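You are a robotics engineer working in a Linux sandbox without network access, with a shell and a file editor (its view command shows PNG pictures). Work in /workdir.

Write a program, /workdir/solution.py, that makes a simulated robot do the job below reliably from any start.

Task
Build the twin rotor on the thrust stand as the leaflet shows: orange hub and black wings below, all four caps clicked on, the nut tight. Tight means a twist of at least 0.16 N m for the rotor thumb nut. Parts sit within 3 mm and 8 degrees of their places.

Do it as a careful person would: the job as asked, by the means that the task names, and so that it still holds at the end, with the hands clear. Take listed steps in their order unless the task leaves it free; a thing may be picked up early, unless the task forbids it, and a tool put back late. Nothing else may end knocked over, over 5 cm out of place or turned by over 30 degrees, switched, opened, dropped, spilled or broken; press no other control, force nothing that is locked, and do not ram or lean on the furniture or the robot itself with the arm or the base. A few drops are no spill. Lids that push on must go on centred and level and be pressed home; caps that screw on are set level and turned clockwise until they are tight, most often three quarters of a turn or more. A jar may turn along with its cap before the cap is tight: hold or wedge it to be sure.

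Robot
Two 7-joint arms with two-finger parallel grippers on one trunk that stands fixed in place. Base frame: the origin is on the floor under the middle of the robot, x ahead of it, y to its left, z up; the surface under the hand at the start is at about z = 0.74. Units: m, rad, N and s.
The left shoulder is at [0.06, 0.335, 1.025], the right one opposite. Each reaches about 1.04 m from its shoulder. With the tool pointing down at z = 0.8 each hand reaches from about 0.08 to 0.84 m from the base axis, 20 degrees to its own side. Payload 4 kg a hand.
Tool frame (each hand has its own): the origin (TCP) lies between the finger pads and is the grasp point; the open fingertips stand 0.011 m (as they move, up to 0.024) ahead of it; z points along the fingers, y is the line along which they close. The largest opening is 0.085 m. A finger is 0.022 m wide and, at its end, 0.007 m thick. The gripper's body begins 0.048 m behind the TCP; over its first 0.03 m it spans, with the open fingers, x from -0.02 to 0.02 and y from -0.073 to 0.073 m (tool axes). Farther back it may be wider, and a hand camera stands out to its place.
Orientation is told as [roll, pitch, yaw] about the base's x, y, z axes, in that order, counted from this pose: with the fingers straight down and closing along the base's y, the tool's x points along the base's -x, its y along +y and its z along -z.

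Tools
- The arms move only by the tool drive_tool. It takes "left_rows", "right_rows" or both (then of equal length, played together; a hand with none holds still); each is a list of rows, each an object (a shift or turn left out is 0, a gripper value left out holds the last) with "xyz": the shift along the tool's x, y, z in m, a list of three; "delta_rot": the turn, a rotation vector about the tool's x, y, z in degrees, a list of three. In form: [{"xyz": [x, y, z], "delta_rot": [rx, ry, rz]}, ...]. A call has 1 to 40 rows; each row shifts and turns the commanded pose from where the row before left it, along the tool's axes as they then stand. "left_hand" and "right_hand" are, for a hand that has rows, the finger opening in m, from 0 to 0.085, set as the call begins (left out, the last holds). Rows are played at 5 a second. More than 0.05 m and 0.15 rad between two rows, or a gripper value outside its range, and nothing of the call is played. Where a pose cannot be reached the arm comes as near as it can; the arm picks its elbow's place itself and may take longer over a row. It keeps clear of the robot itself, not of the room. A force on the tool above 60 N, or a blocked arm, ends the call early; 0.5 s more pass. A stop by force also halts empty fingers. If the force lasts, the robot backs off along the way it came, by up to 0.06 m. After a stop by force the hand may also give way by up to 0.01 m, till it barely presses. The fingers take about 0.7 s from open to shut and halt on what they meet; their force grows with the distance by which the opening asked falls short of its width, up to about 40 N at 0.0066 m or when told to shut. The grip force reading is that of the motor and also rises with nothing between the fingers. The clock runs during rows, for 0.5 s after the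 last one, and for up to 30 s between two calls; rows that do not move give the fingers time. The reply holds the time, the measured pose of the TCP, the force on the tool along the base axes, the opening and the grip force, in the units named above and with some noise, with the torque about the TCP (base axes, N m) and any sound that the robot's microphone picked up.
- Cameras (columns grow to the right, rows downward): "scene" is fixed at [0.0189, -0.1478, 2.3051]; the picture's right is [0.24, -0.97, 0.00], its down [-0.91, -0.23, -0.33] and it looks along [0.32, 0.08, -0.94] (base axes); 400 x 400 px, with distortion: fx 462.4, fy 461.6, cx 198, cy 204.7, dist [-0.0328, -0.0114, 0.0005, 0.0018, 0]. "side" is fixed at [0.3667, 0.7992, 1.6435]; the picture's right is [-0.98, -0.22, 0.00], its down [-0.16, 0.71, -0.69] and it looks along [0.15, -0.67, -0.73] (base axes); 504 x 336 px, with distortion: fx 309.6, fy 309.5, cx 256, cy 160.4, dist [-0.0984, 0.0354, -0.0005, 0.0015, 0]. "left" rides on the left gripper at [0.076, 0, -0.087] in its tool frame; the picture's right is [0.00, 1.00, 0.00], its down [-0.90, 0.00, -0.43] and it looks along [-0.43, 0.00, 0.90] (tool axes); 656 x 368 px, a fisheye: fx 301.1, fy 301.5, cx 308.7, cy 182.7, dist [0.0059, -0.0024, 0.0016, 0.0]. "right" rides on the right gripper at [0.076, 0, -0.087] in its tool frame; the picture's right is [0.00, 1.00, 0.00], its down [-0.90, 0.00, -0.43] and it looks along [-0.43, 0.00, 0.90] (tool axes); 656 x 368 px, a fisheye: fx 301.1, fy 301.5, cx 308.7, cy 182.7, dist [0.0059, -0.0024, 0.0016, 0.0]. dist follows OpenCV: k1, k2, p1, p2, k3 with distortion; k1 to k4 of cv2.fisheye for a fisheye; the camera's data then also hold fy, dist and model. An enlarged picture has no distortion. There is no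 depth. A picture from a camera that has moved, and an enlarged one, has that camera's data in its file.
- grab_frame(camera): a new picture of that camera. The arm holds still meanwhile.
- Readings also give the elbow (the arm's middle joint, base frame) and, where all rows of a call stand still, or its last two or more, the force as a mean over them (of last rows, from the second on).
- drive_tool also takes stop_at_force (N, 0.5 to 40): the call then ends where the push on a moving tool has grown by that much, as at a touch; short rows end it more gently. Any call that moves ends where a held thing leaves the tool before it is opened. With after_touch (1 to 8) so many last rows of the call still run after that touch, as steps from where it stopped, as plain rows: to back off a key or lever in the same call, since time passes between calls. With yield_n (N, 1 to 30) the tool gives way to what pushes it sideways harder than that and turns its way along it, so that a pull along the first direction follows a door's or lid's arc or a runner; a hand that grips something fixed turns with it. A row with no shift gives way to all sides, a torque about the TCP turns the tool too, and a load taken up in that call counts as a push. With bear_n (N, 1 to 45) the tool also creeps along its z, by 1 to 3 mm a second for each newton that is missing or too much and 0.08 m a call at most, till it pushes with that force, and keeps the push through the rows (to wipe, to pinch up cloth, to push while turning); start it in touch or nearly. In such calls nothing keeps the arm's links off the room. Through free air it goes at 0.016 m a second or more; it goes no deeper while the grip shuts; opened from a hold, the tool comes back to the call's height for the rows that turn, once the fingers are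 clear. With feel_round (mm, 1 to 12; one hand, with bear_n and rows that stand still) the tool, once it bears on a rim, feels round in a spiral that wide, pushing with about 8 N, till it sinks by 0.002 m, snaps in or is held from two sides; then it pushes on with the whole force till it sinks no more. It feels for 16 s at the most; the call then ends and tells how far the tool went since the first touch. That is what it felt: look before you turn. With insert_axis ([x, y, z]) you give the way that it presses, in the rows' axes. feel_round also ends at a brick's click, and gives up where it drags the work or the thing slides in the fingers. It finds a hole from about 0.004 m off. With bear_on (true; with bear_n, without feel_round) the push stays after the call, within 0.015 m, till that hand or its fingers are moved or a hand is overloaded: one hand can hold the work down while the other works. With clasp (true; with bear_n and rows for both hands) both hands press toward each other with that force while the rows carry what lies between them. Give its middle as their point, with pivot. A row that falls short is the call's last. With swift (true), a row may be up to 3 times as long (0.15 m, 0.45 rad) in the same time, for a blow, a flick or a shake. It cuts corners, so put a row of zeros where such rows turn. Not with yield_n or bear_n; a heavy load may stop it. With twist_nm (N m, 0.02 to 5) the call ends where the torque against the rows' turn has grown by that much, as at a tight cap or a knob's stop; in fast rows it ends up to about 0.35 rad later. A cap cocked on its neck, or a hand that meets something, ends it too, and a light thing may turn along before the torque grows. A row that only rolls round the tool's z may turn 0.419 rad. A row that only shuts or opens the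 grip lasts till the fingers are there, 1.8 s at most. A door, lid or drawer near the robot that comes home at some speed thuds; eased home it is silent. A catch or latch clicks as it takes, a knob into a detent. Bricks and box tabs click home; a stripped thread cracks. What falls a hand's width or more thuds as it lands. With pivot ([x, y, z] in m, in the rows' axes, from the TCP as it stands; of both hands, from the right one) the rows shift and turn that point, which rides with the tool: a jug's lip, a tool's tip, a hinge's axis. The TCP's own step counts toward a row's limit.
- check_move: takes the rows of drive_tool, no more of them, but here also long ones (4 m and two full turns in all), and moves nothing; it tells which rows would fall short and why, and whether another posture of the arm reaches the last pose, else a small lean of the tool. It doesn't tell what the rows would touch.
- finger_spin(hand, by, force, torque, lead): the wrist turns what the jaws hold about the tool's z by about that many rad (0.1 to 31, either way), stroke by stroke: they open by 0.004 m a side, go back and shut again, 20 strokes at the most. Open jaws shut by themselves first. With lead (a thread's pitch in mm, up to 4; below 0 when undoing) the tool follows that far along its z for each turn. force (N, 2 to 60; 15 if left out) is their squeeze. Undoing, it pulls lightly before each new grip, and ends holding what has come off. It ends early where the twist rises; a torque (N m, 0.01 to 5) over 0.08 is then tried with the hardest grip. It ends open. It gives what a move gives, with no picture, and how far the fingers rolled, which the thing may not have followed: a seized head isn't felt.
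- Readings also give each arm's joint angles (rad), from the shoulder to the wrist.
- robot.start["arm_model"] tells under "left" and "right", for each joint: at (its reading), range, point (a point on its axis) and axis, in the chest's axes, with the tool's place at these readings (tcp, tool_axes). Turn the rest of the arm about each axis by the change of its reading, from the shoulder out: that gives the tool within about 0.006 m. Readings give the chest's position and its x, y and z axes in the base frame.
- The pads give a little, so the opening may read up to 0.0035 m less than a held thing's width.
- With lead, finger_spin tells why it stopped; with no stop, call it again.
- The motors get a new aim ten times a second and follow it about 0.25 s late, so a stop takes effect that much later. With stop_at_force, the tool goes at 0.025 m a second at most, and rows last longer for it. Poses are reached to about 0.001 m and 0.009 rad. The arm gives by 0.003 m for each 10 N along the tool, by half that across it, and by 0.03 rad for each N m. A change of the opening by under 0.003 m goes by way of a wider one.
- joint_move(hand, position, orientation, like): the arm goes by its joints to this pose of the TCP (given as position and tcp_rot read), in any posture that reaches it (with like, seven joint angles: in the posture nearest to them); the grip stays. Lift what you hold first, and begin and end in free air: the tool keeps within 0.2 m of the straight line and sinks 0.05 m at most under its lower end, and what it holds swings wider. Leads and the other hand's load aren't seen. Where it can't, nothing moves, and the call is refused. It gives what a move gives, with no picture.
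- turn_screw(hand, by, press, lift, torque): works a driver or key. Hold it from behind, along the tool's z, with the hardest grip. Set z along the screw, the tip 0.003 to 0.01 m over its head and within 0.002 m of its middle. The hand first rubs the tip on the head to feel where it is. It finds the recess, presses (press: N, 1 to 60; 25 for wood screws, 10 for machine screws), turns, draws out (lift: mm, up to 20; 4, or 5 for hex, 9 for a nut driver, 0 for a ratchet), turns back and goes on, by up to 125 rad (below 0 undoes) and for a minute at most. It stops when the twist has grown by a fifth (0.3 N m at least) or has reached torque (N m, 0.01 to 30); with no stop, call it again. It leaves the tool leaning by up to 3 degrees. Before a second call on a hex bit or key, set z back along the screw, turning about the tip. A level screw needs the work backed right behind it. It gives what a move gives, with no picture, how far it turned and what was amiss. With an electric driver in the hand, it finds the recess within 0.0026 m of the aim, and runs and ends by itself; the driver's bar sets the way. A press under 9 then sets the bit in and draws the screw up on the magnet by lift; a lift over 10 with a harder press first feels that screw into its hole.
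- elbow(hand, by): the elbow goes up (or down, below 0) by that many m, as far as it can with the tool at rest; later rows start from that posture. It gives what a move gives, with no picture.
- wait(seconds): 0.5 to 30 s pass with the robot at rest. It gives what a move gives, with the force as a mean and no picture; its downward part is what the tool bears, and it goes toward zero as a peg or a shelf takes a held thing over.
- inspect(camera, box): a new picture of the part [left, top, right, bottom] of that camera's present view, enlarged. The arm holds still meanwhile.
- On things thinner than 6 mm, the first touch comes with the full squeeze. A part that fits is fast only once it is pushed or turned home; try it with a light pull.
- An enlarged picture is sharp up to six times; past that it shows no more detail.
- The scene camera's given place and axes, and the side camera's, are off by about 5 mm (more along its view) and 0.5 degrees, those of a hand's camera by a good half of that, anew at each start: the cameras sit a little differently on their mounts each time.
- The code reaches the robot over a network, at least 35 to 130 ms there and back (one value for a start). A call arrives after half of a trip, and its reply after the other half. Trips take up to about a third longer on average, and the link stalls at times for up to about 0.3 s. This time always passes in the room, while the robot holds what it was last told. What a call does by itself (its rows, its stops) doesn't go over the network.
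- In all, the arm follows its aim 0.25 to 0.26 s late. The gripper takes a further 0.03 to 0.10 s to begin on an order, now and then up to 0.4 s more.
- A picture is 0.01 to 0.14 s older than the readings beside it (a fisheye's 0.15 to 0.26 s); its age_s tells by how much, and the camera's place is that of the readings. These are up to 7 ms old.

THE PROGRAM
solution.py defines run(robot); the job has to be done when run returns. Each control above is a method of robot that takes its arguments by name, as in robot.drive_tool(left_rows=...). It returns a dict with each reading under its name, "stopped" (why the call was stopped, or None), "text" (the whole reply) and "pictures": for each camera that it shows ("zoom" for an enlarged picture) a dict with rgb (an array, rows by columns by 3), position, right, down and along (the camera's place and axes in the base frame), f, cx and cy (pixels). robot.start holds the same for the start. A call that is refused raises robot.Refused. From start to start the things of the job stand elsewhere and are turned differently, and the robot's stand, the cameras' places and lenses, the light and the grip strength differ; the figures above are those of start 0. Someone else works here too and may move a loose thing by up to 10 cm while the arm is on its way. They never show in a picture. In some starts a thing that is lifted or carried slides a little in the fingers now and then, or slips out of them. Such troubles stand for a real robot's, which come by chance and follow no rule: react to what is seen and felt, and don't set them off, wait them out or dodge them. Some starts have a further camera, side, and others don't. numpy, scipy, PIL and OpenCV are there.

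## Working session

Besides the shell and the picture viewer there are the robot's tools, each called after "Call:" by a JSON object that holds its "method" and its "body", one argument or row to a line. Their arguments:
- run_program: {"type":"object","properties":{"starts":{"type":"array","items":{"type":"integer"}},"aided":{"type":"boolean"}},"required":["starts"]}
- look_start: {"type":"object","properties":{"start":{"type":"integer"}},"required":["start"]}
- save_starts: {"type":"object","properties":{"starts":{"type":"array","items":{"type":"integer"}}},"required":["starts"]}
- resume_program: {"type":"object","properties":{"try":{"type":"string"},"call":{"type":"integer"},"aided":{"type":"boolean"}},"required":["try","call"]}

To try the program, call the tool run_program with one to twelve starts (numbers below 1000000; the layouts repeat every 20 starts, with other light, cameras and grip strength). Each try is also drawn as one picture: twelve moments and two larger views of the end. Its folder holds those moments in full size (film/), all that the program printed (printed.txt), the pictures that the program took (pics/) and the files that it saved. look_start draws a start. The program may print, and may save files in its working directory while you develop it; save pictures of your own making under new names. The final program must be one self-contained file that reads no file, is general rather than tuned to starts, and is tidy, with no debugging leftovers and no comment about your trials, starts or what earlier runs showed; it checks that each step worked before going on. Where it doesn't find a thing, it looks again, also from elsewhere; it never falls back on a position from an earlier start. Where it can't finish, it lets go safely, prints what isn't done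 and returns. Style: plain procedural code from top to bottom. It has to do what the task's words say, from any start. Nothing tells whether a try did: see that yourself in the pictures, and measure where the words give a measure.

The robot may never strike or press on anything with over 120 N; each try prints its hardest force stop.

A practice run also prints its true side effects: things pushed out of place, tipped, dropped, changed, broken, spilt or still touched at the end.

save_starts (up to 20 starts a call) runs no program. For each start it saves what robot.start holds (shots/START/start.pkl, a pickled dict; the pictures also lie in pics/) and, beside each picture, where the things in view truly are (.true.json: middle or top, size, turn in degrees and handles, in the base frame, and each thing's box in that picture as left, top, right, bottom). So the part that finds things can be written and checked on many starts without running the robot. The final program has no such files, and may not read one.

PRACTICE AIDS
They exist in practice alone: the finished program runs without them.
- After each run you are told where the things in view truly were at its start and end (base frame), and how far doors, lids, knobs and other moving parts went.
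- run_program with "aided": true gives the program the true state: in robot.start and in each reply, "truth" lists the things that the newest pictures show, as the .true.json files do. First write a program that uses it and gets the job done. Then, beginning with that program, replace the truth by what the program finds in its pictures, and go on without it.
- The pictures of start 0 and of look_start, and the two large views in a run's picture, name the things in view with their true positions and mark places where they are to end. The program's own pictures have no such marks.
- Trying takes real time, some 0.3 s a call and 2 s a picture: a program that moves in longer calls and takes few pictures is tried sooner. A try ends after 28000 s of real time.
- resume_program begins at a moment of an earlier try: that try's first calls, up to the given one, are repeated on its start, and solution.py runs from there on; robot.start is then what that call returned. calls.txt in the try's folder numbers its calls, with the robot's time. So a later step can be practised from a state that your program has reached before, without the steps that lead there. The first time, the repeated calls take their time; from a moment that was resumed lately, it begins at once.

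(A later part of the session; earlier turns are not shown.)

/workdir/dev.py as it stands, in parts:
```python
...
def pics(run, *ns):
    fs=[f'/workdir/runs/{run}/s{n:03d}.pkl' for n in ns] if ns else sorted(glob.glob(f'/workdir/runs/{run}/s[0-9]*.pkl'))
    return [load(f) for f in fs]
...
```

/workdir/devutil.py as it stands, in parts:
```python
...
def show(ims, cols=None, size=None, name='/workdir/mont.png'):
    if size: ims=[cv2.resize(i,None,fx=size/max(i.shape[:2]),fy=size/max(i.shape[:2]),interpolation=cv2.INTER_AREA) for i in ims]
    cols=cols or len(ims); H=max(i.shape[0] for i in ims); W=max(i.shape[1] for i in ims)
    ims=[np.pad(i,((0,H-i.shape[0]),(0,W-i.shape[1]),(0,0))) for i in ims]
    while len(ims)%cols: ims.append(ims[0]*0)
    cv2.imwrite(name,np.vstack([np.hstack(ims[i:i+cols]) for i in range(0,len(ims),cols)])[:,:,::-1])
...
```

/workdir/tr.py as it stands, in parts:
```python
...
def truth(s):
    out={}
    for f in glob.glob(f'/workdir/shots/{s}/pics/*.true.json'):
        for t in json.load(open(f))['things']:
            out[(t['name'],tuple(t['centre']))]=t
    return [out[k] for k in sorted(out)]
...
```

```bash
cd /workdir && cat src/f_reach.py src/g_calibrate.py hooks.py t1.py dev.py k.py mk.sh
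```

```text
# ---------------------------------------------------------------- reach and room

WRIST, STRETCH = 0.3096, 0.70


def forward(hand, joints):
    """For a stack of joint angles: the tool's frames, their Jacobians and the elbow's heights."""
    model = arms[hand]["model"]
    place = np.tile(world["chest"], (len(joints), 1, 1))
    turn = np.tile(np.eye(4), (len(joints), 1, 1))
    axes, points = [], []
    for axis, point, angle in zip(unit(np.array(model["axis"])), np.array(model["point"]),
                                  (joints - model["at"]).T):
        axes.append(place[:, :3, :3] @ axis)
        points.append(place[:, :3, :3] @ point + place[:, :3, 3])
        turn[:, :3, :3] = Rotation.from_rotvec(np.outer(angle, axis)).as_matrix()
        turn[:, :3, 3] = point - turn[:, :3, :3] @ point
        place = place @ turn
    tool = frame(*model["tcp"])
    tool[:3, :3] = np.transpose(model["tool_axes"])
    tools, axes, points = place @ tool, np.stack(axes, 1), np.stack(points, 1)
    jacobians = np.concatenate([np.cross(axes, tools[:, None, :3, 3] - points), axes], -1)
    return tools, np.swapaxes(jacobians, 1, 2), points[:, 3, 2]


def follow(hand, joints, goals):
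    """The least joint motion that brings the tool to nearby goals, and what then remains."""
    for _ in range(2):
        tools, jacobians, elbows = forward(hand, joints)
        turns = Rotation.from_matrix(goals[:, :3, :3] @ np.swapaxes(tools[:, :3, :3], 1, 2))
        misses = np.c_[goals[:, :3, 3] - tools[:, :3, 3], turns.as_rotvec()]
        flipped = np.swapaxes(jacobians, 1, 2)
        step = flipped @ np.linalg.solve(jacobians @ flipped + 2e-5 * np.eye(6), misses[..., None])
        joints = joints + np.clip(step[..., 0], -0.5, 0.5)
    return joints, np.linalg.norm(misses[:, :3], axis=1), elbows


def along_paths(paths, count):
    """Each of a stack of paths (lists of poses) with every piece cut into count steps."""
    shares = (np.arange(count)[:, None] + 1) / count
    poses = paths[:, :-1, None] + shares * np.diff(paths, axis=1)[:, :, None]
    return poses.reshape(len(paths), -1, 6)


def strain(hand, paths):
    """How hard each path is on the arm, coming from its parking place; infinite if out of reach."""
    paths = np.concatenate([np.tile(PARK[hand], (len(paths), 1, 1)), paths], 1)
    poses = np.concatenate([along_paths(paths[:, :2], 16), along_paths(paths[:, 1:], 6)], 1)
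    lowest, highest = np.transpose(arms[hand]["model"]["range"])
    lowest[3] += 0.12
    joints = np.tile(arms[hand]["home"], (len(paths), 1))
    worst = np.zeros(len(paths))
    for goals in np.swapaxes(tool_frame(poses), 0, 1):
        joints, misses, elbows = follow(hand, joints, goals)
        margin = np.minimum(joints - lowest, highest - joints)
        cost = 3 * np.exp(-np.maximum(margin, 0) / 0.15).sum(1) + 10 * np.maximum(1.15 - elbows, 0)
        cost += 0.25 * np.exp(-joints[:, 3])
        worst = np.maximum(worst, np.where((margin.min(1) < 0) | (misses > 0.02), np.inf, cost))
    return worst


def wrist_offset(hand, poses):
    """From the shoulder to the wrist."""
    shoulder = world["chest"] @ np.r_[arms[hand]["model"]["point"][1], 1]
    return (tool_frame(poses) @ [0, 0, -WRIST, 1] - shoulder)[..., :3]


def wound(hand, tools):
    """The poses of tool frames, with the yaw in the range through which that wrist can turn."""
    offset = wrist_offset(hand, tool_pose(tools))
    return tool_pose(tools, np.arctan2(offset[..., 1], offset[..., 0]) + SIDE[hand] * np.pi)


def backed(poses, distance):
    """Poses drawn back along the fingers."""
    result = np.array(poses, float)
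    result[..., :3] -= distance * tool_frame(poses)[..., :3, 2]
    return result


def aloft(hand, poses):
    """Poses raised to the height for travel, and drawn in as far as the arm's length requires."""
    result = np.array(poses, float)
    result[..., 2] = np.maximum(result[..., 2], TABLE + SHAFT_TIP + 0.07)
    offset = wrist_offset(hand, result)
    span = np.linalg.norm(offset[..., :2], axis=-1, keepdims=True)
    most = np.sqrt(STRETCH ** 2 - offset[..., 2:] ** 2)
    result[..., :2] += unit(offset[..., :2]) * (np.clip(span, 0.25, most) - span)
    return result


def skin(solids, spacing):
    """Points all over the surfaces of solids."""
    def steps(start, end):
        return np.linspace(start, end, int((end - start) / spacing) + 2)

    points = []
    for kind, size in solids:
        if kind == "block":
            cloud = np.stack(np.meshgrid(*map(steps, *size)), -1).reshape(-1, 3)
            points.append(cloud[((cloud == size[0]) | (cloud == size[1])).any(1)])
        else:
            angles, heights = np.meshgrid(steps(0, 2 * np.pi * size[2]) / size[2], steps(*size[3:]))
            points.append(np.c_[size[0] + size[2] * np.cos(angles).ravel(),
                                size[1] + size[2] * np.sin(angles).ravel(), heights.ravel()])
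    return np.vstack(points)


def distance_to(solids, points):
    """The distance from each point to the nearest solid; below zero inside one."""
    distances = []
    for kind, size in solids:
        if kind == "block":
            over = np.maximum(size[0] - points, points - size[1])
        else:
            over = np.c_[np.linalg.norm(points[:, :2] - size[:2], axis=1) - size[2],
                         np.maximum(size[3] - points[:, 2], points[:, 2] - size[4])]
        distances.append(np.linalg.norm(np.maximum(over, 0), axis=1) + np.minimum(over.max(1), 0))
    return np.min(distances, axis=0)


def room(tools, points, things):
    """For each tool frame and thing, how far the points that ride on the tool stay from it."""
    cloud = carried(tools, points).astype(np.float32)
    lowest, highest = cloud.min(1), cloud.max(1)
    result = np.full((len(tools), len(things) + 1), 0.03)
    result[:, -1] = lowest[:, 2] - TABLE + 0.004
    for column, thing in enumerate(things):
        solids = SHAPES[thing["kind"]]["bulk"]
        outline = carried(thing["place"], skin(solids, 0.025))
        low, high = outline.min(0) - 0.025, outline.max(0) + 0.025
        near = np.flatnonzero(((lowest < high) & (highest > low)).all(1))
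        rows, columns = np.nonzero(((cloud[near] > low) & (cloud[near] < high)).all(2))
        local = carried(inverse(thing["place"]), cloud[near[rows], columns])
        np.minimum.at(result[:, column], near[rows], distance_to(solids, local))
    return result


def crowding(paths, opening, things, load=None):
    """How close each path comes to things; infinite if the hand or its load would touch one."""
    poses = np.concatenate([paths[:, :1], along_paths(paths, 5)], 1) if paths.shape[1] > 1 else paths
    tools = tool_frame(poses).reshape(-1, 4, 4)
    fingers = finger_solids(opening)
    pads, links = fingers[0:2] + fingers[4:6], fingers[2:4] + fingers[6:8]
    clouds = [(skin(pads, 0.006), 0.0), (skin(links + HAND_SOLIDS, 0.013), 0.004)]
    if load is not None:
        clouds.append((load, 0.0))
    cost = np.zeros(len(paths))
    for points, margin in clouds:
        free = room(tools, points, things).reshape(*poses.shape[:2], -1).min(1) - margin
        cost += np.where(free > 0.0004, 3 * np.exp(-np.abs(free) / 0.003), np.inf).sum(1)
    return cost


def park(robot, hand):
    """Takes a hand up and out of the way, and its arm back into its usual posture."""
    arm = arms[hand]
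    drive(robot, hand, [aloft(hand, arm["pose"]), PARK[hand]])
    if np.abs(arm["joints"] - arm["home"]).max() > 0.45:
        position, orientation = PARK[hand][:3].tolist(), PARK[hand][3:].tolist()
        arm["pose"][5] = PARK[hand][5]
        note(robot.joint_move(hand=hand, position=position, orientation=orientation,
                              like=arm["home"].tolist()))


def wake(robot):
    """Takes in what the start tells about the robot."""
    world["chest"] = frame(*robot.start["chest position"])
    world["chest"][:3, :3] = np.transpose(robot.start["chest axes"])
    for hand, arm in arms.items():
        arm.update(model=robot.start["arm_model"][hand], lens=robot.start["pictures"][hand],
                   pose=np.zeros(6), calibration=np.zeros(9))
        home = np.array([[-0.55, 0.27, 0.0, 1.44, 0.0, 1.44, 1.09]])
        arm["home"] = follow(hand, home, tool_frame([PARK[hand]]))[0][0]
    note(robot.start)


# ---------------------------------------------------------------- calibrating on the stand's screws

def socket_pixel(picture, point):
    """Where the dark socket of the screw near a point appears; None if it doesn't show."""
    step = 0.1 * MM
    xs, ys = np.mgrid[-110:111, -110:111] * step
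    points = point + np.stack([xs, ys, 0 * xs], -1)
    spots = pixels(picture, points)
    grey = np.log(sample(picture["image"].mean(2).astype(np.float32), spots) + 10)
    radius = np.hypot(xs, ys)[70:-70, 70:-70]
    head, socket = (radius > 2.7 * MM) & (radius < 3.5 * MM), radius < 2 * MM
    match = cv2.filter2D(grey, -1, (head / head.sum() - socket / socket.sum()).astype(np.float32))
    best = np.unravel_index(match.argmax(), match.shape)
    if match[best] > 0.3 and in_picture(picture, spots[best], 15):
        return spots[best]
    return None


def solve_calibration(pictures, stand):
    """The camera's calibration, the stand's frame as that hand knows it, and the typical miss."""
    sightings = []
    for index, picture in enumerate(pictures):
        screws = carried(stand, SCREWS)
        seen = in_sight(picture, screws, [(SHAPES["stand"]["solids"][1:], stand)])
        for screw, point in zip(SCREWS[seen], screws[seen]):
            spot = socket_pixel(picture, point)
            if spot is not None:
                sightings.append((index, screw, spot))

    def moved_stand(values):
        return stand @ frame(*values[9:12], yaw=values[12])

    def misses(values):
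        views = [placed_picture(picture, values[:9]) for picture in pictures]
        place = moved_stand(values)
        off = [(pixels(views[index], carried(place, screw[None]))[0] - spot)
               * pixel_size(views[index], place) / (0.15 * MM) for index, screw, spot in sightings]
        turns = [Rotation.from_matrix(view["tool"][:3, :3] @ view["reading"][:3, :3].T).as_rotvec()
                 / 0.0015 for view in views]
        return np.concatenate(off + turns + [values / 0.006])

    solved = least_squares(misses, np.zeros(13), x_scale=1e-3, loss="soft_l1")
    miss = np.median(np.abs(solved.fun[:2 * len(sightings)])) * 0.15 * MM
    return solved.x[:9], moved_stand(solved.x), miss if len(sightings) >= 14 else np.inf


def view_poses(hand, point, distance, tilt, yaws):
    """Poses from which the camera sees a point a little short of the fingertips."""
    tools = tool_frame([[0, 0, 0, 0, -tilt, yaw] for yaw in yaws])
    tools[:, :3, 3] = point - (tools @ MOUNT @ [0, -0.3 * distance, distance, 1])[:, :3]
    return wound(hand, tools)


def calibration_views(hand, stand):
    """Poses above the shaft's tip and all round it, upright and leaning, ordered by their yaw."""
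    views = []
    for distance, tilt, count in ((0.31, 0, 3), (0.35, 35, 2)):
        poses = view_poses(hand, stand[:3, 3] + [0, 0, SCREWS[0, 2]], distance, tilt * DEG,
                           np.arange(0, 360, 10) * DEG)
        cost = strain(hand, poses[:, None]) + crowding(poses[:, None], 0.085, world["things"])
        poses = poses[cost < max(2.0, cost.min() + 1)]
        poses = poses[np.argsort(poses[:, 5])]
        picks = (np.arange(count) + 0.15) / (count - 0.7) * len(poses)
        views += [poses[int(pick)] for pick in picks if len(poses)]
    return sorted(views, key=lambda pose: -abs(pose[5]))


def calibrate(robot, hand, stand):
    """Calibrates a hand's camera, with more pictures if the first ones don't agree."""
    pictures = []
    for rise in (0.0, 0.02, 0.01):
        for pose in calibration_views(hand, stand):
            drive(robot, hand, [shifted(pose, dz=rise)], rest=3)
            pictures.append(snap(robot, hand, stand[:3, 3], 0.095))
        calibration, place, miss = solve_calibration(pictures, stand)
        if miss < 0.25 * MM:
            arms[hand].update(calibration=calibration, stand=place)
            return True
    return False


# ================================================================ DEV HOOKS
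import pickle, time
np.set_printoptions(precision=3, suppress=True, linewidth=170)
T0 = time.time()
DEV = {"n": 0, "t": 0}
def fmt(T):
    return '[%.1f %.1f %.1f | %.1f %.1f %.1f]' % (*(T[:3,3]*1000), *Rotation.from_matrix(T[:3,:3]).as_euler('xyz',degrees=True))
_snap, _note = snap, note
def note(reply):
    DEV["t"] = reply["t"]; DEV["reply"] = reply
    return _note(reply)
def snap(robot, hand, point, radius):
    p = _snap(robot, hand, point, radius)
    DEV["n"] += 1
    q = {k: v for k, v in p.items() if k not in ("tones", "image")}
    q["png"] = cv2.imencode(".png", p["image"][:, :, ::-1])[1]; q["t"] = DEV["t"]
    q["calibration"] = arms[hand]["calibration"].copy()
    pickle.dump(q, open("s%03d.pkl" % DEV["n"], "wb"))
    p["n"] = DEV["n"]
    return p
def log(*a):
    print("[%.0f/%.0f #%d]" % (DEV["t"], time.time() - T0, DEV["n"]), *a)
def run(robot):
    wake(robot)
    for hand in HANDS:
        park(robot, hand); log(hand, arms[hand]["joints"])
    P = []
    for hand in HANDS:
        s = SIDE[hand]
        for x, y, pitch, yaw in ((0.38, 0.40, 0, 90), (0.62, 0.40, 0, 90), (0.62, 0.10, 0, 90), (0.38, 0.10, 0, 90), (0.40, 0.25, -40, 25)):
            goal = np.array([x, y * s, 1.07, 0, pitch * DEG, s * yaw * DEG])
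            r = drive(robot, hand, [goal], rest=2)
            P.append(snap(robot, hand, (arms[hand]["tool"] @ MOUNT @ [0, 0, 1, 1])[:3], 1))
            if r["stopped"] or np.abs(arms[hand]["pose"] - goal).max() > 0.012: log(hand, r["stopped"], (arms[hand]["pose"] - goal) * 1000, arms[hand]["joints"])
        arms[hand]["grey"] = table_grey(P[-5:-1])
        park(robot, hand); log(hand, arms[hand]["joints"])
    world["things"] = find("stand", P, [(0.3, 0.85), (-0.3, 0.3)], 1)
    S = world["things"][0]["place"]; log(fmt(S))
    for hand in HANDS:
        ok = calibrate(robot, hand, S)
        log(hand, ok, arms[hand]["calibration"] * 1000, fmt(arms[hand]["stand"]), arms[hand]["joints"])
        kind = "black wing" if hand == "left" else "white wing"
        W = find(kind, P, [(0.25, 0.68), sorted((0, SIDE[hand] * .55))], 1)
        if W:
            T = W[0]["place"]; c = middle(kind, T)[:3, 3]; log(kind, fmt(T))
            for tilt, yaw in ((0, 60), (35, 35), (35, 100), (30, 250), (35, 310)):
                pose = view_poses(hand, c, 0.24, tilt * DEG, [SIDE[hand] * yaw * DEG])
                path = np.stack([aloft(hand, pose), pose], 1)
                if np.isfinite(strain(hand, path) + crowding(path, .085, world["things"]))[0] and pose[0, 0] < 0.66:
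                    drive(robot, hand, [aloft(hand, arms[hand]["pose"]), *path[0]], rest=3)
                    snap(robot, hand, c, 0.095)
        park(robot, hand); log(hand, arms[hand]["joints"])
import glob, pickle, sys, time, json
for _f in sorted(glob.glob('/workdir/src/*.py'))+['/workdir/devutil.py']: exec(compile(open(_f).read(),_f,'exec'))
np.set_printoptions(precision=3,suppress=True,linewidth=170)
from tr import truth
def load(f, cal=None):
    q=pickle.load(open(f,'rb')); q['image']=cv2.imdecode(q['png'],1)[:,:,::-1].copy(); q['tones']=np.sqrt(q['image'].astype(np.float32)/255)
    return q if cal is None else placed_picture(q,cal)
def pics(run, *ns):
    fs=[f'/workdir/runs/{run}/s{n:03d}.pkl' for n in ns] if ns else sorted(glob.glob(f'/workdir/runs/{run}/s[0-9]*.pkl'))
    return [load(f) for f in fs]
NAMES={'ring motor':'motor','orange rotor hub':'orange hub','blue rotor hub':'blue hub','black rotor wing':'black wing','white rotor wing':'white wing','spacer sleeve':'spacer','solar panel':'panel','pin cap':'cap','rotor thumb nut':'nut'}
def true_frame(t):
    k=NAMES[t['name']]; T=frame(*t['centre'],0,0,t['yaw']*DEG)
    if 'wing' in k: return T@frame(pitch=(t['tilt']*DEG if t['tilt'] in(3,) else 0))@frame(-.0705,0,-.005)
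    return T@frame(z=-t['size'][2]/2)
def true_parts(s): return [(NAMES[t['name']],true_frame(t)) for t in truth(s%20) if t['name'] in NAMES]
STARTS=[0,1,4,6,7,8,9,11,13,14,17,19]
exec(open('dev.py').read())
d=pickle.load(open('shots/0/start.pkl','rb'))
def setup(d):
    world['chest']=frame(*d['chest position'])
    for h in HANDS:
        arms[h].update(model=d['arm_model'][h],lens=d['pictures'][h],pose=np.zeros(6),calibration=np.zeros(9))
    note(d)
    for h in HANDS:
        q=np.array([[-0.53*1,0.3,0,1.4,0,1.45,1.07]]); 
        for _ in range(10): q,m,e=follow(h,q,tool_frame(PARK[h])[None])
        arms[h]['home']=q[0]
setup(d)
if __name__=='__main__':
    for h in HANDS: print(arms[h]['home'], fmt(forward(h,arms[h]['home'][None])[0][0]))
    for xy in ((.455,.02),(.555,.02),(.655,.07),(.605,-.08)):
        S=frame(*xy,.74); world['things']=[{'kind':'stand','place':S}]
        for h in HANDS:
            t=time.time(); v=calibration_views(h,S); print(xy,h,round(time.time()-t,1)); print(np.array(v)*[1,1,1,57.3,57.3,57.3])
#!/bin/bash
cd /workdir; cat src/*.py "$@" > solution.py; python -m py_compile solution.py && wc -l solution.py
```

View /workdir/start0/pics/000_scene.png

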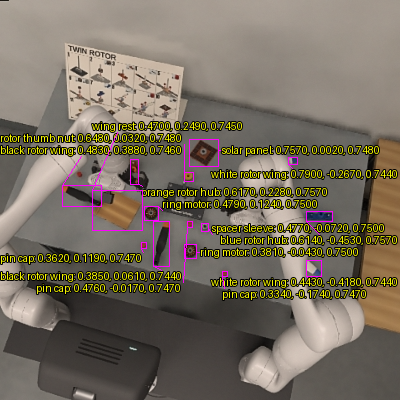

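View /workdir/start0/pics/000_side.png

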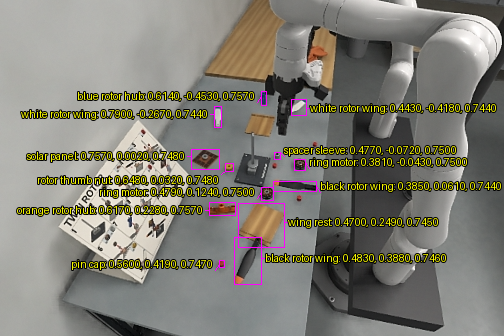

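```bash
cd /workdir && cat tr.py devutil.py mont.py lf.py; python -c "
exec(open('dev.py').read())
for t in truth(0): print(t)
"; ls runs; ls runs/011_start0
```

```text
import json,glob
def truth(s):
    out={}
    for f in glob.glob(f'/workdir/shots/{s}/pics/*.true.json'):
        for t in json.load(open(f))['things']:
            out[(t['name'],tuple(t['centre']))]=t
    return [out[k] for k in sorted(out)]
if __name__=='__main__':
  for s in range(20):
    print(s,'; '.join(f"{''.join(w[:2] for w in t['name'].split())} {t['centre'][0]:.2f},{t['centre'][1]:.2f}"+(f",{t['centre'][2]:.3f},y{t['yaw']:.0f},t{t['tilt']}" if 'wing' in t['name'] else f",y{t['yaw']:.0f}" if 'hub' in t['name'] else '')+('' if t['tilt']==0 or 'wing' in t['name'] else ' TILT') for t in truth(s)))
  print({k for s in range(20) for t in truth(s) for k in t})
  print({(t['name'],tuple(t['size']),t['centre'][2]) for s in range(20) for t in truth(s)})
def overlay(model, place, picture, screens=(), colour=(0,255,0), im=None):
    im = picture['image'].copy() if im is None else im
    pts, _ = visible_edges(model, place, picture, screens)
    for u, v in pixels(picture, carried(place, pts)):
        cv2.circle(im, (int(round(u*16)), int(round(v*16))), 14, colour, -1, cv2.LINE_AA, 4)
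    return im
def show(ims, cols=None, size=None, name='/workdir/mont.png'):
    if size: ims=[cv2.resize(i,None,fx=size/max(i.shape[:2]),fy=size/max(i.shape[:2]),interpolation=cv2.INTER_AREA) for i in ims]
    cols=cols or len(ims); H=max(i.shape[0] for i in ims); W=max(i.shape[1] for i in ims)
    ims=[np.pad(i,((0,H-i.shape[0]),(0,W-i.shape[1]),(0,0))) for i in ims]
    while len(ims)%cols: ims.append(ims[0]*0)
    cv2.imwrite(name,np.vstack([np.hstack(ims[i:i+cols]) for i in range(0,len(ims),cols)])[:,:,::-1])
def fmt(T):
    return '[%.1f %.1f %.1f | %.1f %.1f %.1f]' % (*(T[:3,3]*1000), *Rotation.from_matrix(T[:3,:3]).as_euler('xyz',degrees=True))
import sys,cv2,numpy as np
# usage: mont.py cols size files...
cols=int(sys.argv[1]); sz=int(sys.argv[2]); ims=[]
for f in sys.argv[3:]:
    im=cv2.imread(f); h,w=im.shape[:2]; s=sz/max(h,w)
    im=cv2.resize(im,(int(w*s),int(h*s)),interpolation=cv2.INTER_AREA if s<1 else cv2.INTER_CUBIC)
    cv2.putText(im,f.split('/')[-1][:-4],(3,14),0,0.45,(0,255,255),1)
    ims.append(im)
H=max(i.shape[0] for i in ims)
ims=[np.pad(i,((0,H-i.shape[0]),(0,sz-i.shape[1]),(0,0))) for i in ims]
while len(ims)%cols: ims.append(ims[0]*0)
cv2.imwrite('/workdir/mont.png',np.vstack([np.hstack(ims[i:i+cols]) for i in range(0,len(ims),cols)]))
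exec(open('dev.py').read())
C={0:[(104,167),(278,210),(256,316),(80,307)],6:[(570-480,155),(769-480,190),(751-480,312),(558-480,306)],13:[(1567-1440,140),(1756-1440,194),(1731-1440,314),(1539-1440,303)]}
for s,c in C.items():
    p=pics(f'011_start{s}',5)[0]; p=placed_picture(p,pics(f'011_start{s}',16)[0]['calibration']); c=np.array(c)*656/480
    def res(v):
        w,d,h=v[3:]; return (pixels(p,carried(frame(v[0],v[1],.74,yaw=v[2]),np.array([[0,-w/2,0],[0,w/2,0],[d,w/2,h],[d,-w/2,h]])))-c).ravel()
    r=least_squares(res,[.78,.3,0,.4,.1,.26]); print(s,r.x,r.fun.round(1))
# wall foot and table edges
def ground(p,uv):
    d=p['frame'][:3,:3]@np.r_[(np.array(uv)*656/480-p['centre'])/p['f'],1]; o=p['frame'][:3,3]; return o+d*(.74-o[2])/d[2]
p=pics('011_start0',10)[0]; print(ground(p,(214,721-480)),ground(p,(470,685-480)))
p=pics('011_start11',5)[0]; print(ground(p,(1440-960,120)),ground(p,(1260-960,5)))
ims=[]
for s,n in ((0,1),(13,2),(11,2),(11,9)):
    p=pics(f'011_start{s}',n)[0]; ims.append(p['image'][:400])
show(ims,2)
{'name': 'black rotor wing', 'centre': [0.385, 0.061, 0.744], 'size': [0.159, 0.033, 0.012], 'yaw': 1.0, 'tilt': 3, 'foot_top_z': [0.734, 0.754], 'box': [228, 16, 258, 119]}
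{'name': 'black rotor wing', 'centre': [0.483, 0.388, 0.746], 'size': [0.159, 0.033, 0.012], 'yaw': 78.0, 'tilt': 4, 'foot_top_z': [0.734, 0.758], 'box': [401, 117, 480, 148]}
{'name': 'blue rotor hub', 'centre': [0.614, -0.453, 0.757], 'size': [0.092, 0.023, 0.034], 'yaw': 102.0, 'tilt': 0, 'foot_top_z': [0.74, 0.774], 'box': [35, 188, 63, 209]}
{'name': 'orange rotor hub', 'centre': [0.617, 0.228, 0.757], 'size': [0.092, 0.023, 0.034], 'yaw': 19.0, 'tilt': 0, 'foot_top_z': [0.74, 0.774], 'box': [334, 179, 362, 228]}
{'name': 'pin cap', 'centre': [0.334, -0.174, 0.747], 'size': [0.016, 0.016, 0.014], 'yaw': 17.0, 'tilt': 0, 'foot_top_z': [0.74, 0.754], 'box': [105, 48, 119, 60]}
{'name': 'pin cap', 'centre': [0.362, 0.119, 0.747], 'size': [0.016, 0.016, 0.014], 'yaw': -121.0, 'tilt': 0, 'foot_top_z': [0.74, 0.754], 'box': [276, 46, 287, 57]}
{'name': 'pin cap', 'centre': [0.476, -0.017, 0.747], 'size': [0.016, 0.016, 0.014], 'yaw': -136.0, 'tilt': 0, 'foot_top_z': [0.74, 0.754], 'box': [196, 121, 207, 134]}
{'name': 'pin cap', 'centre': [0.56, 0.419, 0.747], 'size': [0.016, 0.016, 0.014], 'yaw': 77.0, 'tilt': 0, 'foot_top_z': [0.74, 0.754], 'box': [447, 169, 458, 180]}
{'name': 'ring motor', 'centre': [0.381, -0.043, 0.75], 'size': [0.044, 0.044, 0.02], 'yaw': 1.0, 'tilt': 0, 'foot_top_z': [0.74, 0.76], 'box': [163, 56, 197, 88]}
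{'name': 'ring motor', 'centre': [0.479, 0.124, 0.75], 'size': [0.044, 0.044, 0.02], 'yaw': 113.0, 'tilt': 0, 'foot_top_z': [0.74, 0.76], 'box': [271, 113, 301, 143]}
{'name': 'rotor thumb nut', 'centre': [0.648, 0.032, 0.748], 'size': [0.032, 0.032, 0.016], 'yaw': -130.0, 'tilt': 0, 'foot_top_z': [0.74, 0.756], 'box': [230, 210, 249, 229]}
{'name': 'solar panel', 'centre': [0.757, 0.002, 0.748], 'size': [0.08, 0.08, 0.016], 'yaw': -19.0, 'tilt': 0, 'foot_top_z': [0.74, 0.756], 'box': [210, 240, 256, 280]}
{'name': 'spacer sleeve', 'centre': [0.477, -0.072, 0.75], 'size': [0.022, 0.022, 0.02], 'yaw': 12.0, 'tilt': 0, 'foot_top_z': [0.74, 0.76], 'box': [162, 123, 179, 138]}
{'name': 'white rotor wing', 'centre': [0.443, -0.418, 0.744], 'size': [0.159, 0.033, 0.012], 'yaw': -115.0, 'tilt': 3, 'foot_top_z': [0.734, 0.754], 'box': [15, 101, 66, 148]}
{'name': 'white rotor wing', 'centre': [0.79, -0.267, 0.744], 'size': [0.159, 0.033, 0.012], 'yaw': -72.0, 'tilt': 3, 'foot_top_z': [0.734, 0.754], 'box': [105, 252, 154, 278]}
{'name': 'wing rest', 'centre': [0.47, 0.249, 0.745], 'size': [0.14, 0.11, 0.01], 'yaw': 78.0, 'tilt': 0, 'foot_top_z': [0.74, 0.75], 'box': [315, 77, 418, 162]}
002_start0
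003_start0
004_start0
005_start0
006_start0
007_start0
008_start0
010_start0
010_start1
010_start11
010_start13
010_start14
010_start17
010_start19
010_start4
010_start6
010_start7
010_start8
010_start9
011_start0
011_start11
011_start13
011_start6
calls.txt
film
film.png
pics
printed.txt
s001.pkl
s002.pkl
s003.pkl
s004.pkl
s005.pkl
s006.pkl
s007.pkl
s008.pkl
s009.pkl
s010.pkl
s011.pkl
s012.pkl
s013.pkl
s014.pkl
s015.pkl
s016.pkl
s017.pkl
s018.pkl
s019.pkl
s020.pkl
s021.pkl
s022.pkl
s023.pkl
s024.pkl
s025.pkl
s026.pkl
s027.pkl
s028.pkl
s029.pkl
solution.py
```

```bash
cd /workdir && cat shots/0/pics/*scene*.true.json | head -c 1500; echo; python tr.py | cut -c1-420 | head -22; python - <<'E'
exec(open('dev.py').read())
P=pics('011_start0',1,2,5,7,8,10)
show([p['image'] for p in P],3,500)
E
```

```text
{"time_s": 0.0, "things": [{"name": "ring motor", "centre": [0.381, -0.043, 0.75], "size": [0.044, 0.044, 0.02], "yaw": 1.0, "tilt": 0, "foot_top_z": [0.74, 0.76], "box": [184, 244, 196, 258]}, {"name": "orange rotor hub", "centre": [0.617, 0.228, 0.757], "size": [0.092, 0.023, 0.034], "yaw": 19.0, "tilt": 0, "foot_top_z": [0.74, 0.774], "box": [130, 159, 138, 184]}, {"name": "black rotor wing", "centre": [0.385, 0.061, 0.744], "size": [0.159, 0.033, 0.012], "yaw": 1.0, "tilt": 3, "foot_top_z": [0.734, 0.754], "box": [153, 221, 169, 266]}, {"name": "black rotor wing", "centre": [0.483, 0.388, 0.746], "size": [0.159, 0.033, 0.012], "yaw": 78.0, "tilt": 4, "foot_top_z": [0.734, 0.758], "box": [62, 185, 101, 206]}, {"name": "spacer sleeve", "centre": [0.477, -0.072, 0.75], "size": [0.022, 0.022, 0.02], "yaw": 12.0, "tilt": 0, "foot_top_z": [0.74, 0.76], "box": [201, 223, 208, 231]}, {"name": "ring motor", "centre": [0.479, 0.124, 0.75], "size": [0.044, 0.044, 0.02], "yaw": 113.0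, "tilt": 0, "foot_top_z": [0.74, 0.76], "box": [144, 206, 158, 220]}, {"name": "blue rotor hub", "centre": [0.614, -0.453, 0.757], "size": [0.092, 0.023, 0.034], "yaw": 102.0, "tilt": 0, "foot_top_z": [0.74, 0.774], "box": [306, 211, 332, 221]}, {"name": "white rotor wing", "centre": [0.443, -0.418, 0.744], "size": [0.159, 0.033, 0.012], "yaw": -115.0, "tilt": 3, "foot_top_z": [0.734, 0.754], "box": [306, 260, 321, 276]}, {"name": "white rotor wing", "centre": [0.79, -0.267, 0.744], "size": [0.159, 0.033
0 blrowi 0.39,0.06,0.744,y1,t3; blrowi 0.48,0.39,0.746,y78,t4; blrohu 0.61,-0.45,y102; orrohu 0.62,0.23,y19; pica 0.33,-0.17; pica 0.36,0.12; pica 0.48,-0.02; pica 0.56,0.42; rimo 0.38,-0.04; rimo 0.48,0.12; rothnu 0.65,0.03; sopa 0.76,0.00; spsl 0.48,-0.07; whrowi 0.44,-0.42,0.744,y-115,t3; whrowi 0.79,-0.27,0.744,y-72,t3; wire 0.47,0.25,0.745,y78,t0
1 blrowi 0.48,0.47,0.744,y-75,t3; blrowi 0.57,0.40,0.744,y99,t3; blrohu 0.47,-0.41,y-35; orrohu 0.29,0.25,y37; pica 0.27,0.35; pica 0.27,-0.41; pica 0.34,0.12; pica 0.46,-0.11; rimo 0.37,-0.28; rimo 0.55,-0.00; rothnu 0.58,0.11; sopa 0.65,-0.10; spsl 0.48,0.17; whrowi 0.25,-0.21,0.744,y-73,t3; whrowi 0.66,-0.28,0.744,y-53,t3; wire 0.48,0.29,0.745,y90,t0
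2 blrowi 0.71,0.15,0.744,y-34,t3; blrowi 0.76,0.36,0.744,y79,t3; blrohu 0.79,-0.22,y101; orrohu 0.43,0.47,y133; pica 0.47,0.35; pica 0.47,-0.39; pica 0.59,-0.14; pica 0.60,0.41; rimo 0.45,0.21; rimo 0.66,-0.08; rothnu 0.51,-0.29; sopa 0.81,-0.10; spsl 0.40,0.29; whrowi 0.42,-0.26,0.744,y-89,t3; whrowi 0.45,0.05,0.744,y24,t3; wire 0.64,-0.26,0.745,y-90,t0
3 blrowi 0.46,0.49,0.744,y159,t3; blrowi 0.60,0.28,0.751,y121,t0; blrohu 0.43,-0.32,y-30; orrohu 0.46,0.25,y88; pica 0.42,-0.20; pica 0.49,0.06; pica 0.69,0.41; pica 0.73,0.09; rimo 0.35,0.13; rimo 0.48,0.13; rothnu 0.35,-0.21; sopa 0.63,-0.11; spsl 0.46,0.01; whrowi 0.71,-0.05,0.744,y98,t3; whrowi 0.76,-0.30,0.744,y-134,t3
4 blrowi 0.68,0.43,0.744,y87,t3; blrowi 0.74,-0.05,0.748,y-167,t1; blrohu 0.76,-0.25,y-15; orrohu 0.44,0.36,y4; pica 0.46,0.44; pica 0.48,-0.38; pica 0.77,-0.43; pica 0.77,0.30; rimo 0.47,-0.06; rimo 0.61,-0.16; rothnu 0.75,-0.17; sopa 0.57,0.10; spsl 0.45,0.17; whrowi 0.44,-0.19,0.744,y44,t3; whrowi 0.49,-0.54,0.744,y-49,t3
5 blrowi 0.64,0.44,0.744,y42,t3; blrowi 0.70,0.03,0.744,y-90,t3; blrohu 0.77,-0.09,y81; orrohu 0.49,0.40,y-1; pica 0.40,0.20; pica 0.42,-0.25; pica 0.48,-0.41; pica 0.60,0.14; rimo 0.40,0.04; rimo 0.56,-0.09; rothnu 0.48,0.07; sopa 0.81,0.04; spsl 0.62,-0.10; whrowi 0.55,-0.28,0.747,y152,t9; whrowi 0.63,-0.45,0.744,y-141,t3; wire 0.54,-0.24,0.745,y-125,t0
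6 blrowi 0.40,0.43,0.744,y-146,t3; blrowi 0.53,0.23,0.748,y-102,t5; blrohu 0.35,-0.39,y-77; orrohu 0.41,0.11,y-10; pica 0.38,0.03; pica 0.46,-0.26; pica 0.61,0.16; pica 0.69,-0.17; rimo 0.39,-0.25; rimo 0.47,-0.19; rothnu 0.39,-0.03; sopa 0.82,-0.10; spsl 0.46,-0.13; whrowi 0.61,-0.21,0.746,y-96,t4; whrowi 0.71,-0.07,0.744,y79,t3; wire 0.56,0.29,0.745,y80,t0
7 blrowi 0.34,0.46,0.744,y103,t3; blrowi 0.52,0.03,0.745,y-86,t10; blrohu 0.74,-0.18,y164; orrohu 0.60,0.26,y-171; pica 0.34,0.14; pica 0.36,-0.21; pica 0.37,-0.09; pica 0.59,0.14; rimo 0.31,-0.28; rimo 0.43,0.18; rothnu 0.63,0.08; sopa 0.65,-0.03; spsl 0.29,0.16; whrowi 0.30,0.03,0.744,y43,t3; whrowi 0.46,-0.32,0.751,y-152,t0
8 blrowi 0.47,0.17,0.744,y95,t3; blrowi 0.63,0.08,0.744,y179,t3; blrohu 0.67,-0.19,y62; orrohu 0.69,0.40,y61; pica 0.48,-0.48; pica 0.55,-0.22; pica 0.59,0.04; pica 0.69,0.02; rimo 0.41,-0.09; rimo 0.53,-0.06; rothnu 0.78,-0.02; sopa 0.86,-0.17; spsl 0.68,-0.06; whrowi 0.42,-0.22,0.744,y71,t3; whrowi 0.78,-0.45,0.744,y-140,t3
9 blrowi 0.56,0.33,0.751,y111,t0; blrowi 0.58,0.53,0.744,y119,t3; blrohu 0.54,-0.05,y-133; orrohu 0.43,0.44,y-122; pica 0.34,0.34; pica 0.45,-0.08; pica 0.49,-0.12; pica 0.73,0.23; rimo 0.45,-0.24; rimo 0.47,0.27; rothnu 0.71,-0.11; sopa 0.76,0.09; spsl 0.62,0.09; whrowi 0.38,0.23,0.744,y107,t3; whrowi 0.38,0.05,0.744,y148,t3; wire 0.58,-0.20,0.745,y-90,t0
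10 blrowi 0.41,0.25,0.744,y106,t3; blrowi 0.45,0.50,0.744,y179,t3; blrohu 0.74,-0.13,y44; orrohu 0.56,0.18,y150; pica 0.56,-0.39; pica 0.68,0.06; pica 0.70,0.23; pica 0.71,0.37; rimo 0.43,0.38; rimo 0.51,-0.07; rothnu 0.39,-0.29; sopa 0.70,-0.03; spsl 0.61,-0.09; whrowi 0.40,0.01,0.744,y106,t3; whrowi 0.50,-0.43,0.744,y-84,t3; wire 0.58,-0.20,0.745,y-90,t0
11 blrowi 0.50,0.40,0.744,y14,t3; blrowi 0.77,0.44,0.746,y61,t9; blrohu 0.49,-0.16,y107; orrohu 0.54,0.20,y37; pica 0.45,0.20; pica 0.54,0.28; pica 0.60,-0.17; pica 0.75,0.02; rimo 0.46,0.04; rimo 0.92,-0.05; rothnu 0.59,-0.12; sopa 0.77,0.26; spsl 0.44,0.14; whrowi 0.63,-0.32,0.744,y-73,t3; whrowi 0.85,0.10,0.744,y28,t3; wire 0.69,-0.15,0.745,y-90,t0
12 blrowi 0.37,0.33,0.744,y87,t3; blrowi 0.49,0.38,0.746,y118,t8; blrohu 0.73,-0.08,y5; orrohu 0.46,0.23,y41; pica 0.38,0.20; pica 0.45,-0.35; pica 0.64,0.46; pica 0.75,-0.13; rimo 0.52,-0.06; rimo 0.67,0.03; rothnu 0.64,0.16; sopa 0.42,0.04; spsl 0.49,0.12; whrowi 0.58,-0.18,0.749,y-63,t3; whrowi 0.59,-0.41,0.744,y-105,t3
13 blrowi 0.39,0.22,0.751,y109,t0; blrowi 0.56,0.38,0.744,y82,t3; blrohu 0.46,-0.32,y1; orrohu 0.27,0.09,y112; pica 0.29,0.34; pica 0.35,0.10; pica 0.59,-0.03; pica 0.63,0.21; rimo 0.36,0.04; rimo 0.38,-0.22; rothnu 0.47,-0.08; sopa 0.68,0.05; spsl 0.28,0.28; whrowi 0.58,-0.24,0.751,y-83,t0; whrowi 0.68,-0.30,0.746,y-89,t19; wire 0.61,-0.22,0.745,y-83,t0
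14 blrowi 0.42,0.15,0.751,y112,t0; blrowi 0.48,0.18,0.751,y112,t0; blrohu 0.62,-0.17,y74; orrohu 0.57,0.34,y54; pica 0.31,0.40; pica 0.40,0.33; pica 0.41,-0.17; pica 0.41,-0.12; rimo 0.30,0.02; rimo 0.49,-0.44; rothnu 0.36,-0.06; sopa 0.62,-0.06; spsl 0.43,-0.01; whrowi 0.35,-0.29,0.744,y-55,t3; whrowi 0.63,0.09,0.744,y131,t3; wire 0.45,0.16,0.745,y112,t0
15 blrowi 0.44,0.48,0.744,y132,t3; blrowi 0.50,0.17,0.744,y85,t3; blrohu 0.57,-0.10,y138; orrohu 0.76,0.06,y-113; pica 0.45,0.02; pica 0.47,0.31; pica 0.77,-0.22; pica 0.79,0.23; rimo 0.68,-0.11; rimo 0.76,0.29; rothnu 0.46,-0.03; sopa 0.85,0.03; spsl 0.53,0.06; whrowi 0.47,-0.23,0.744,y158,t3; whrowi 0.68,-0.48,0.744,y-41,t3
16 blrowi 0.52,0.41,0.744,y86,t3; blrowi 0.73,0.51,0.744,y82,t3; blrohu 0.48,-0.13,y94; orrohu 0.43,0.28,y-86; pica 0.50,0.54; pica 0.52,0.15; pica 0.56,-0.26; pica 0.73,-0.10; rimo 0.58,0.23; rimo 0.67,0.25; rothnu 0.82,-0.14; sopa 0.82,-0.02; spsl 0.53,-0.01; whrowi 0.54,-0.34,0.744,y174,t3; whrowi 0.68,0.05,0.744,y-114,t3; wire 0.64,-0.15,0.745,y-90,t0
17 blrowi 0.66,0.43,0.751,y71,t4; blrowi 0.76,0.13,0.744,y-102,t3; blrohu 0.43,-0.00,y-172; orrohu 0.67,0.20,y108; pica 0.36,-0.23; pica 0.47,0.37; pica 0.61,0.28; pica 0.76,-0.10; rimo 0.48,0.19; rimo 0.52,0.07; rothnu 0.55,-0.08; sopa 0.74,-0.02; spsl 0.46,0.55; whrowi 0.47,-0.22,0.744,y-24,t3; whrowi 0.55,-0.37,0.744,y7,t3
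18 blrowi 0.61,0.45,0.750,y-38,t4; blrowi 0.63,-0.04,0.744,y-15,t3; blrohu 0.48,-0.21,y95; orrohu 0.39,0.10,y-158; pica 0.37,0.18; pica 0.52,-0.38; pica 0.57,-0.37; pica 0.68,0.02; rimo 0.36,-0.37; rimo 0.63,0.08; rothnu 0.50,0.19; sopa 0.79,-0.15; spsl 0.56,0.26; whrowi 0.45,-0.04,0.744,y-33,t3; whrowi 0.70,-0.28,0.744,y15,t3; wire 0.58,-0.20,0.745,y-90,t0
19 blrowi 0.36,0.40,0.751,y85,t0; blrowi 0.43,0.25,0.744,y-7,t3; blrohu 0.34,-0.00,y-44; orrohu 0.57,0.38,y119; pica 0.23,-0.30; pica 0.26,0.19; pica 0.30,-0.19; pica 0.57,0.23; rimo 0.35,0.12; rimo 0.56,0.14; rothnu 0.44,-0.35; sopa 0.72,0.09; spsl 0.57,0.30; whrowi 0.40,-0.18,0.751,y82,t9; whrowi 0.52,-0.18,0.746,y168,t4; wire 0.46,-0.14,0.745,y-98,t0
{'box', 'foot_top_z', 'size', 'name', 'tilt', 'yaw', 'centre'}
{('solar panel', (0.08, 0.08, 0.016), 0.748), ('wing rest', (0.14, 0.11, 0.01), 0.745), ('pin cap', (0.016, 0.016, 0.014), 0.747), ('ring motor', (0.044, 0.044, 0.02), 0.75), ('black rotor wing', (0.159, 0.033, 0.012), 0.751), ('white rotor wing', (0.159, 0.033, 0.012), 0.744), ('black rotor wing', (0.159, 0.033, 0.012), 0.75), ('white rotor wing', (0.159, 0.033, 0.012), 0.751), ('black rotor wing', (0.159, 0.033, 0.
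```

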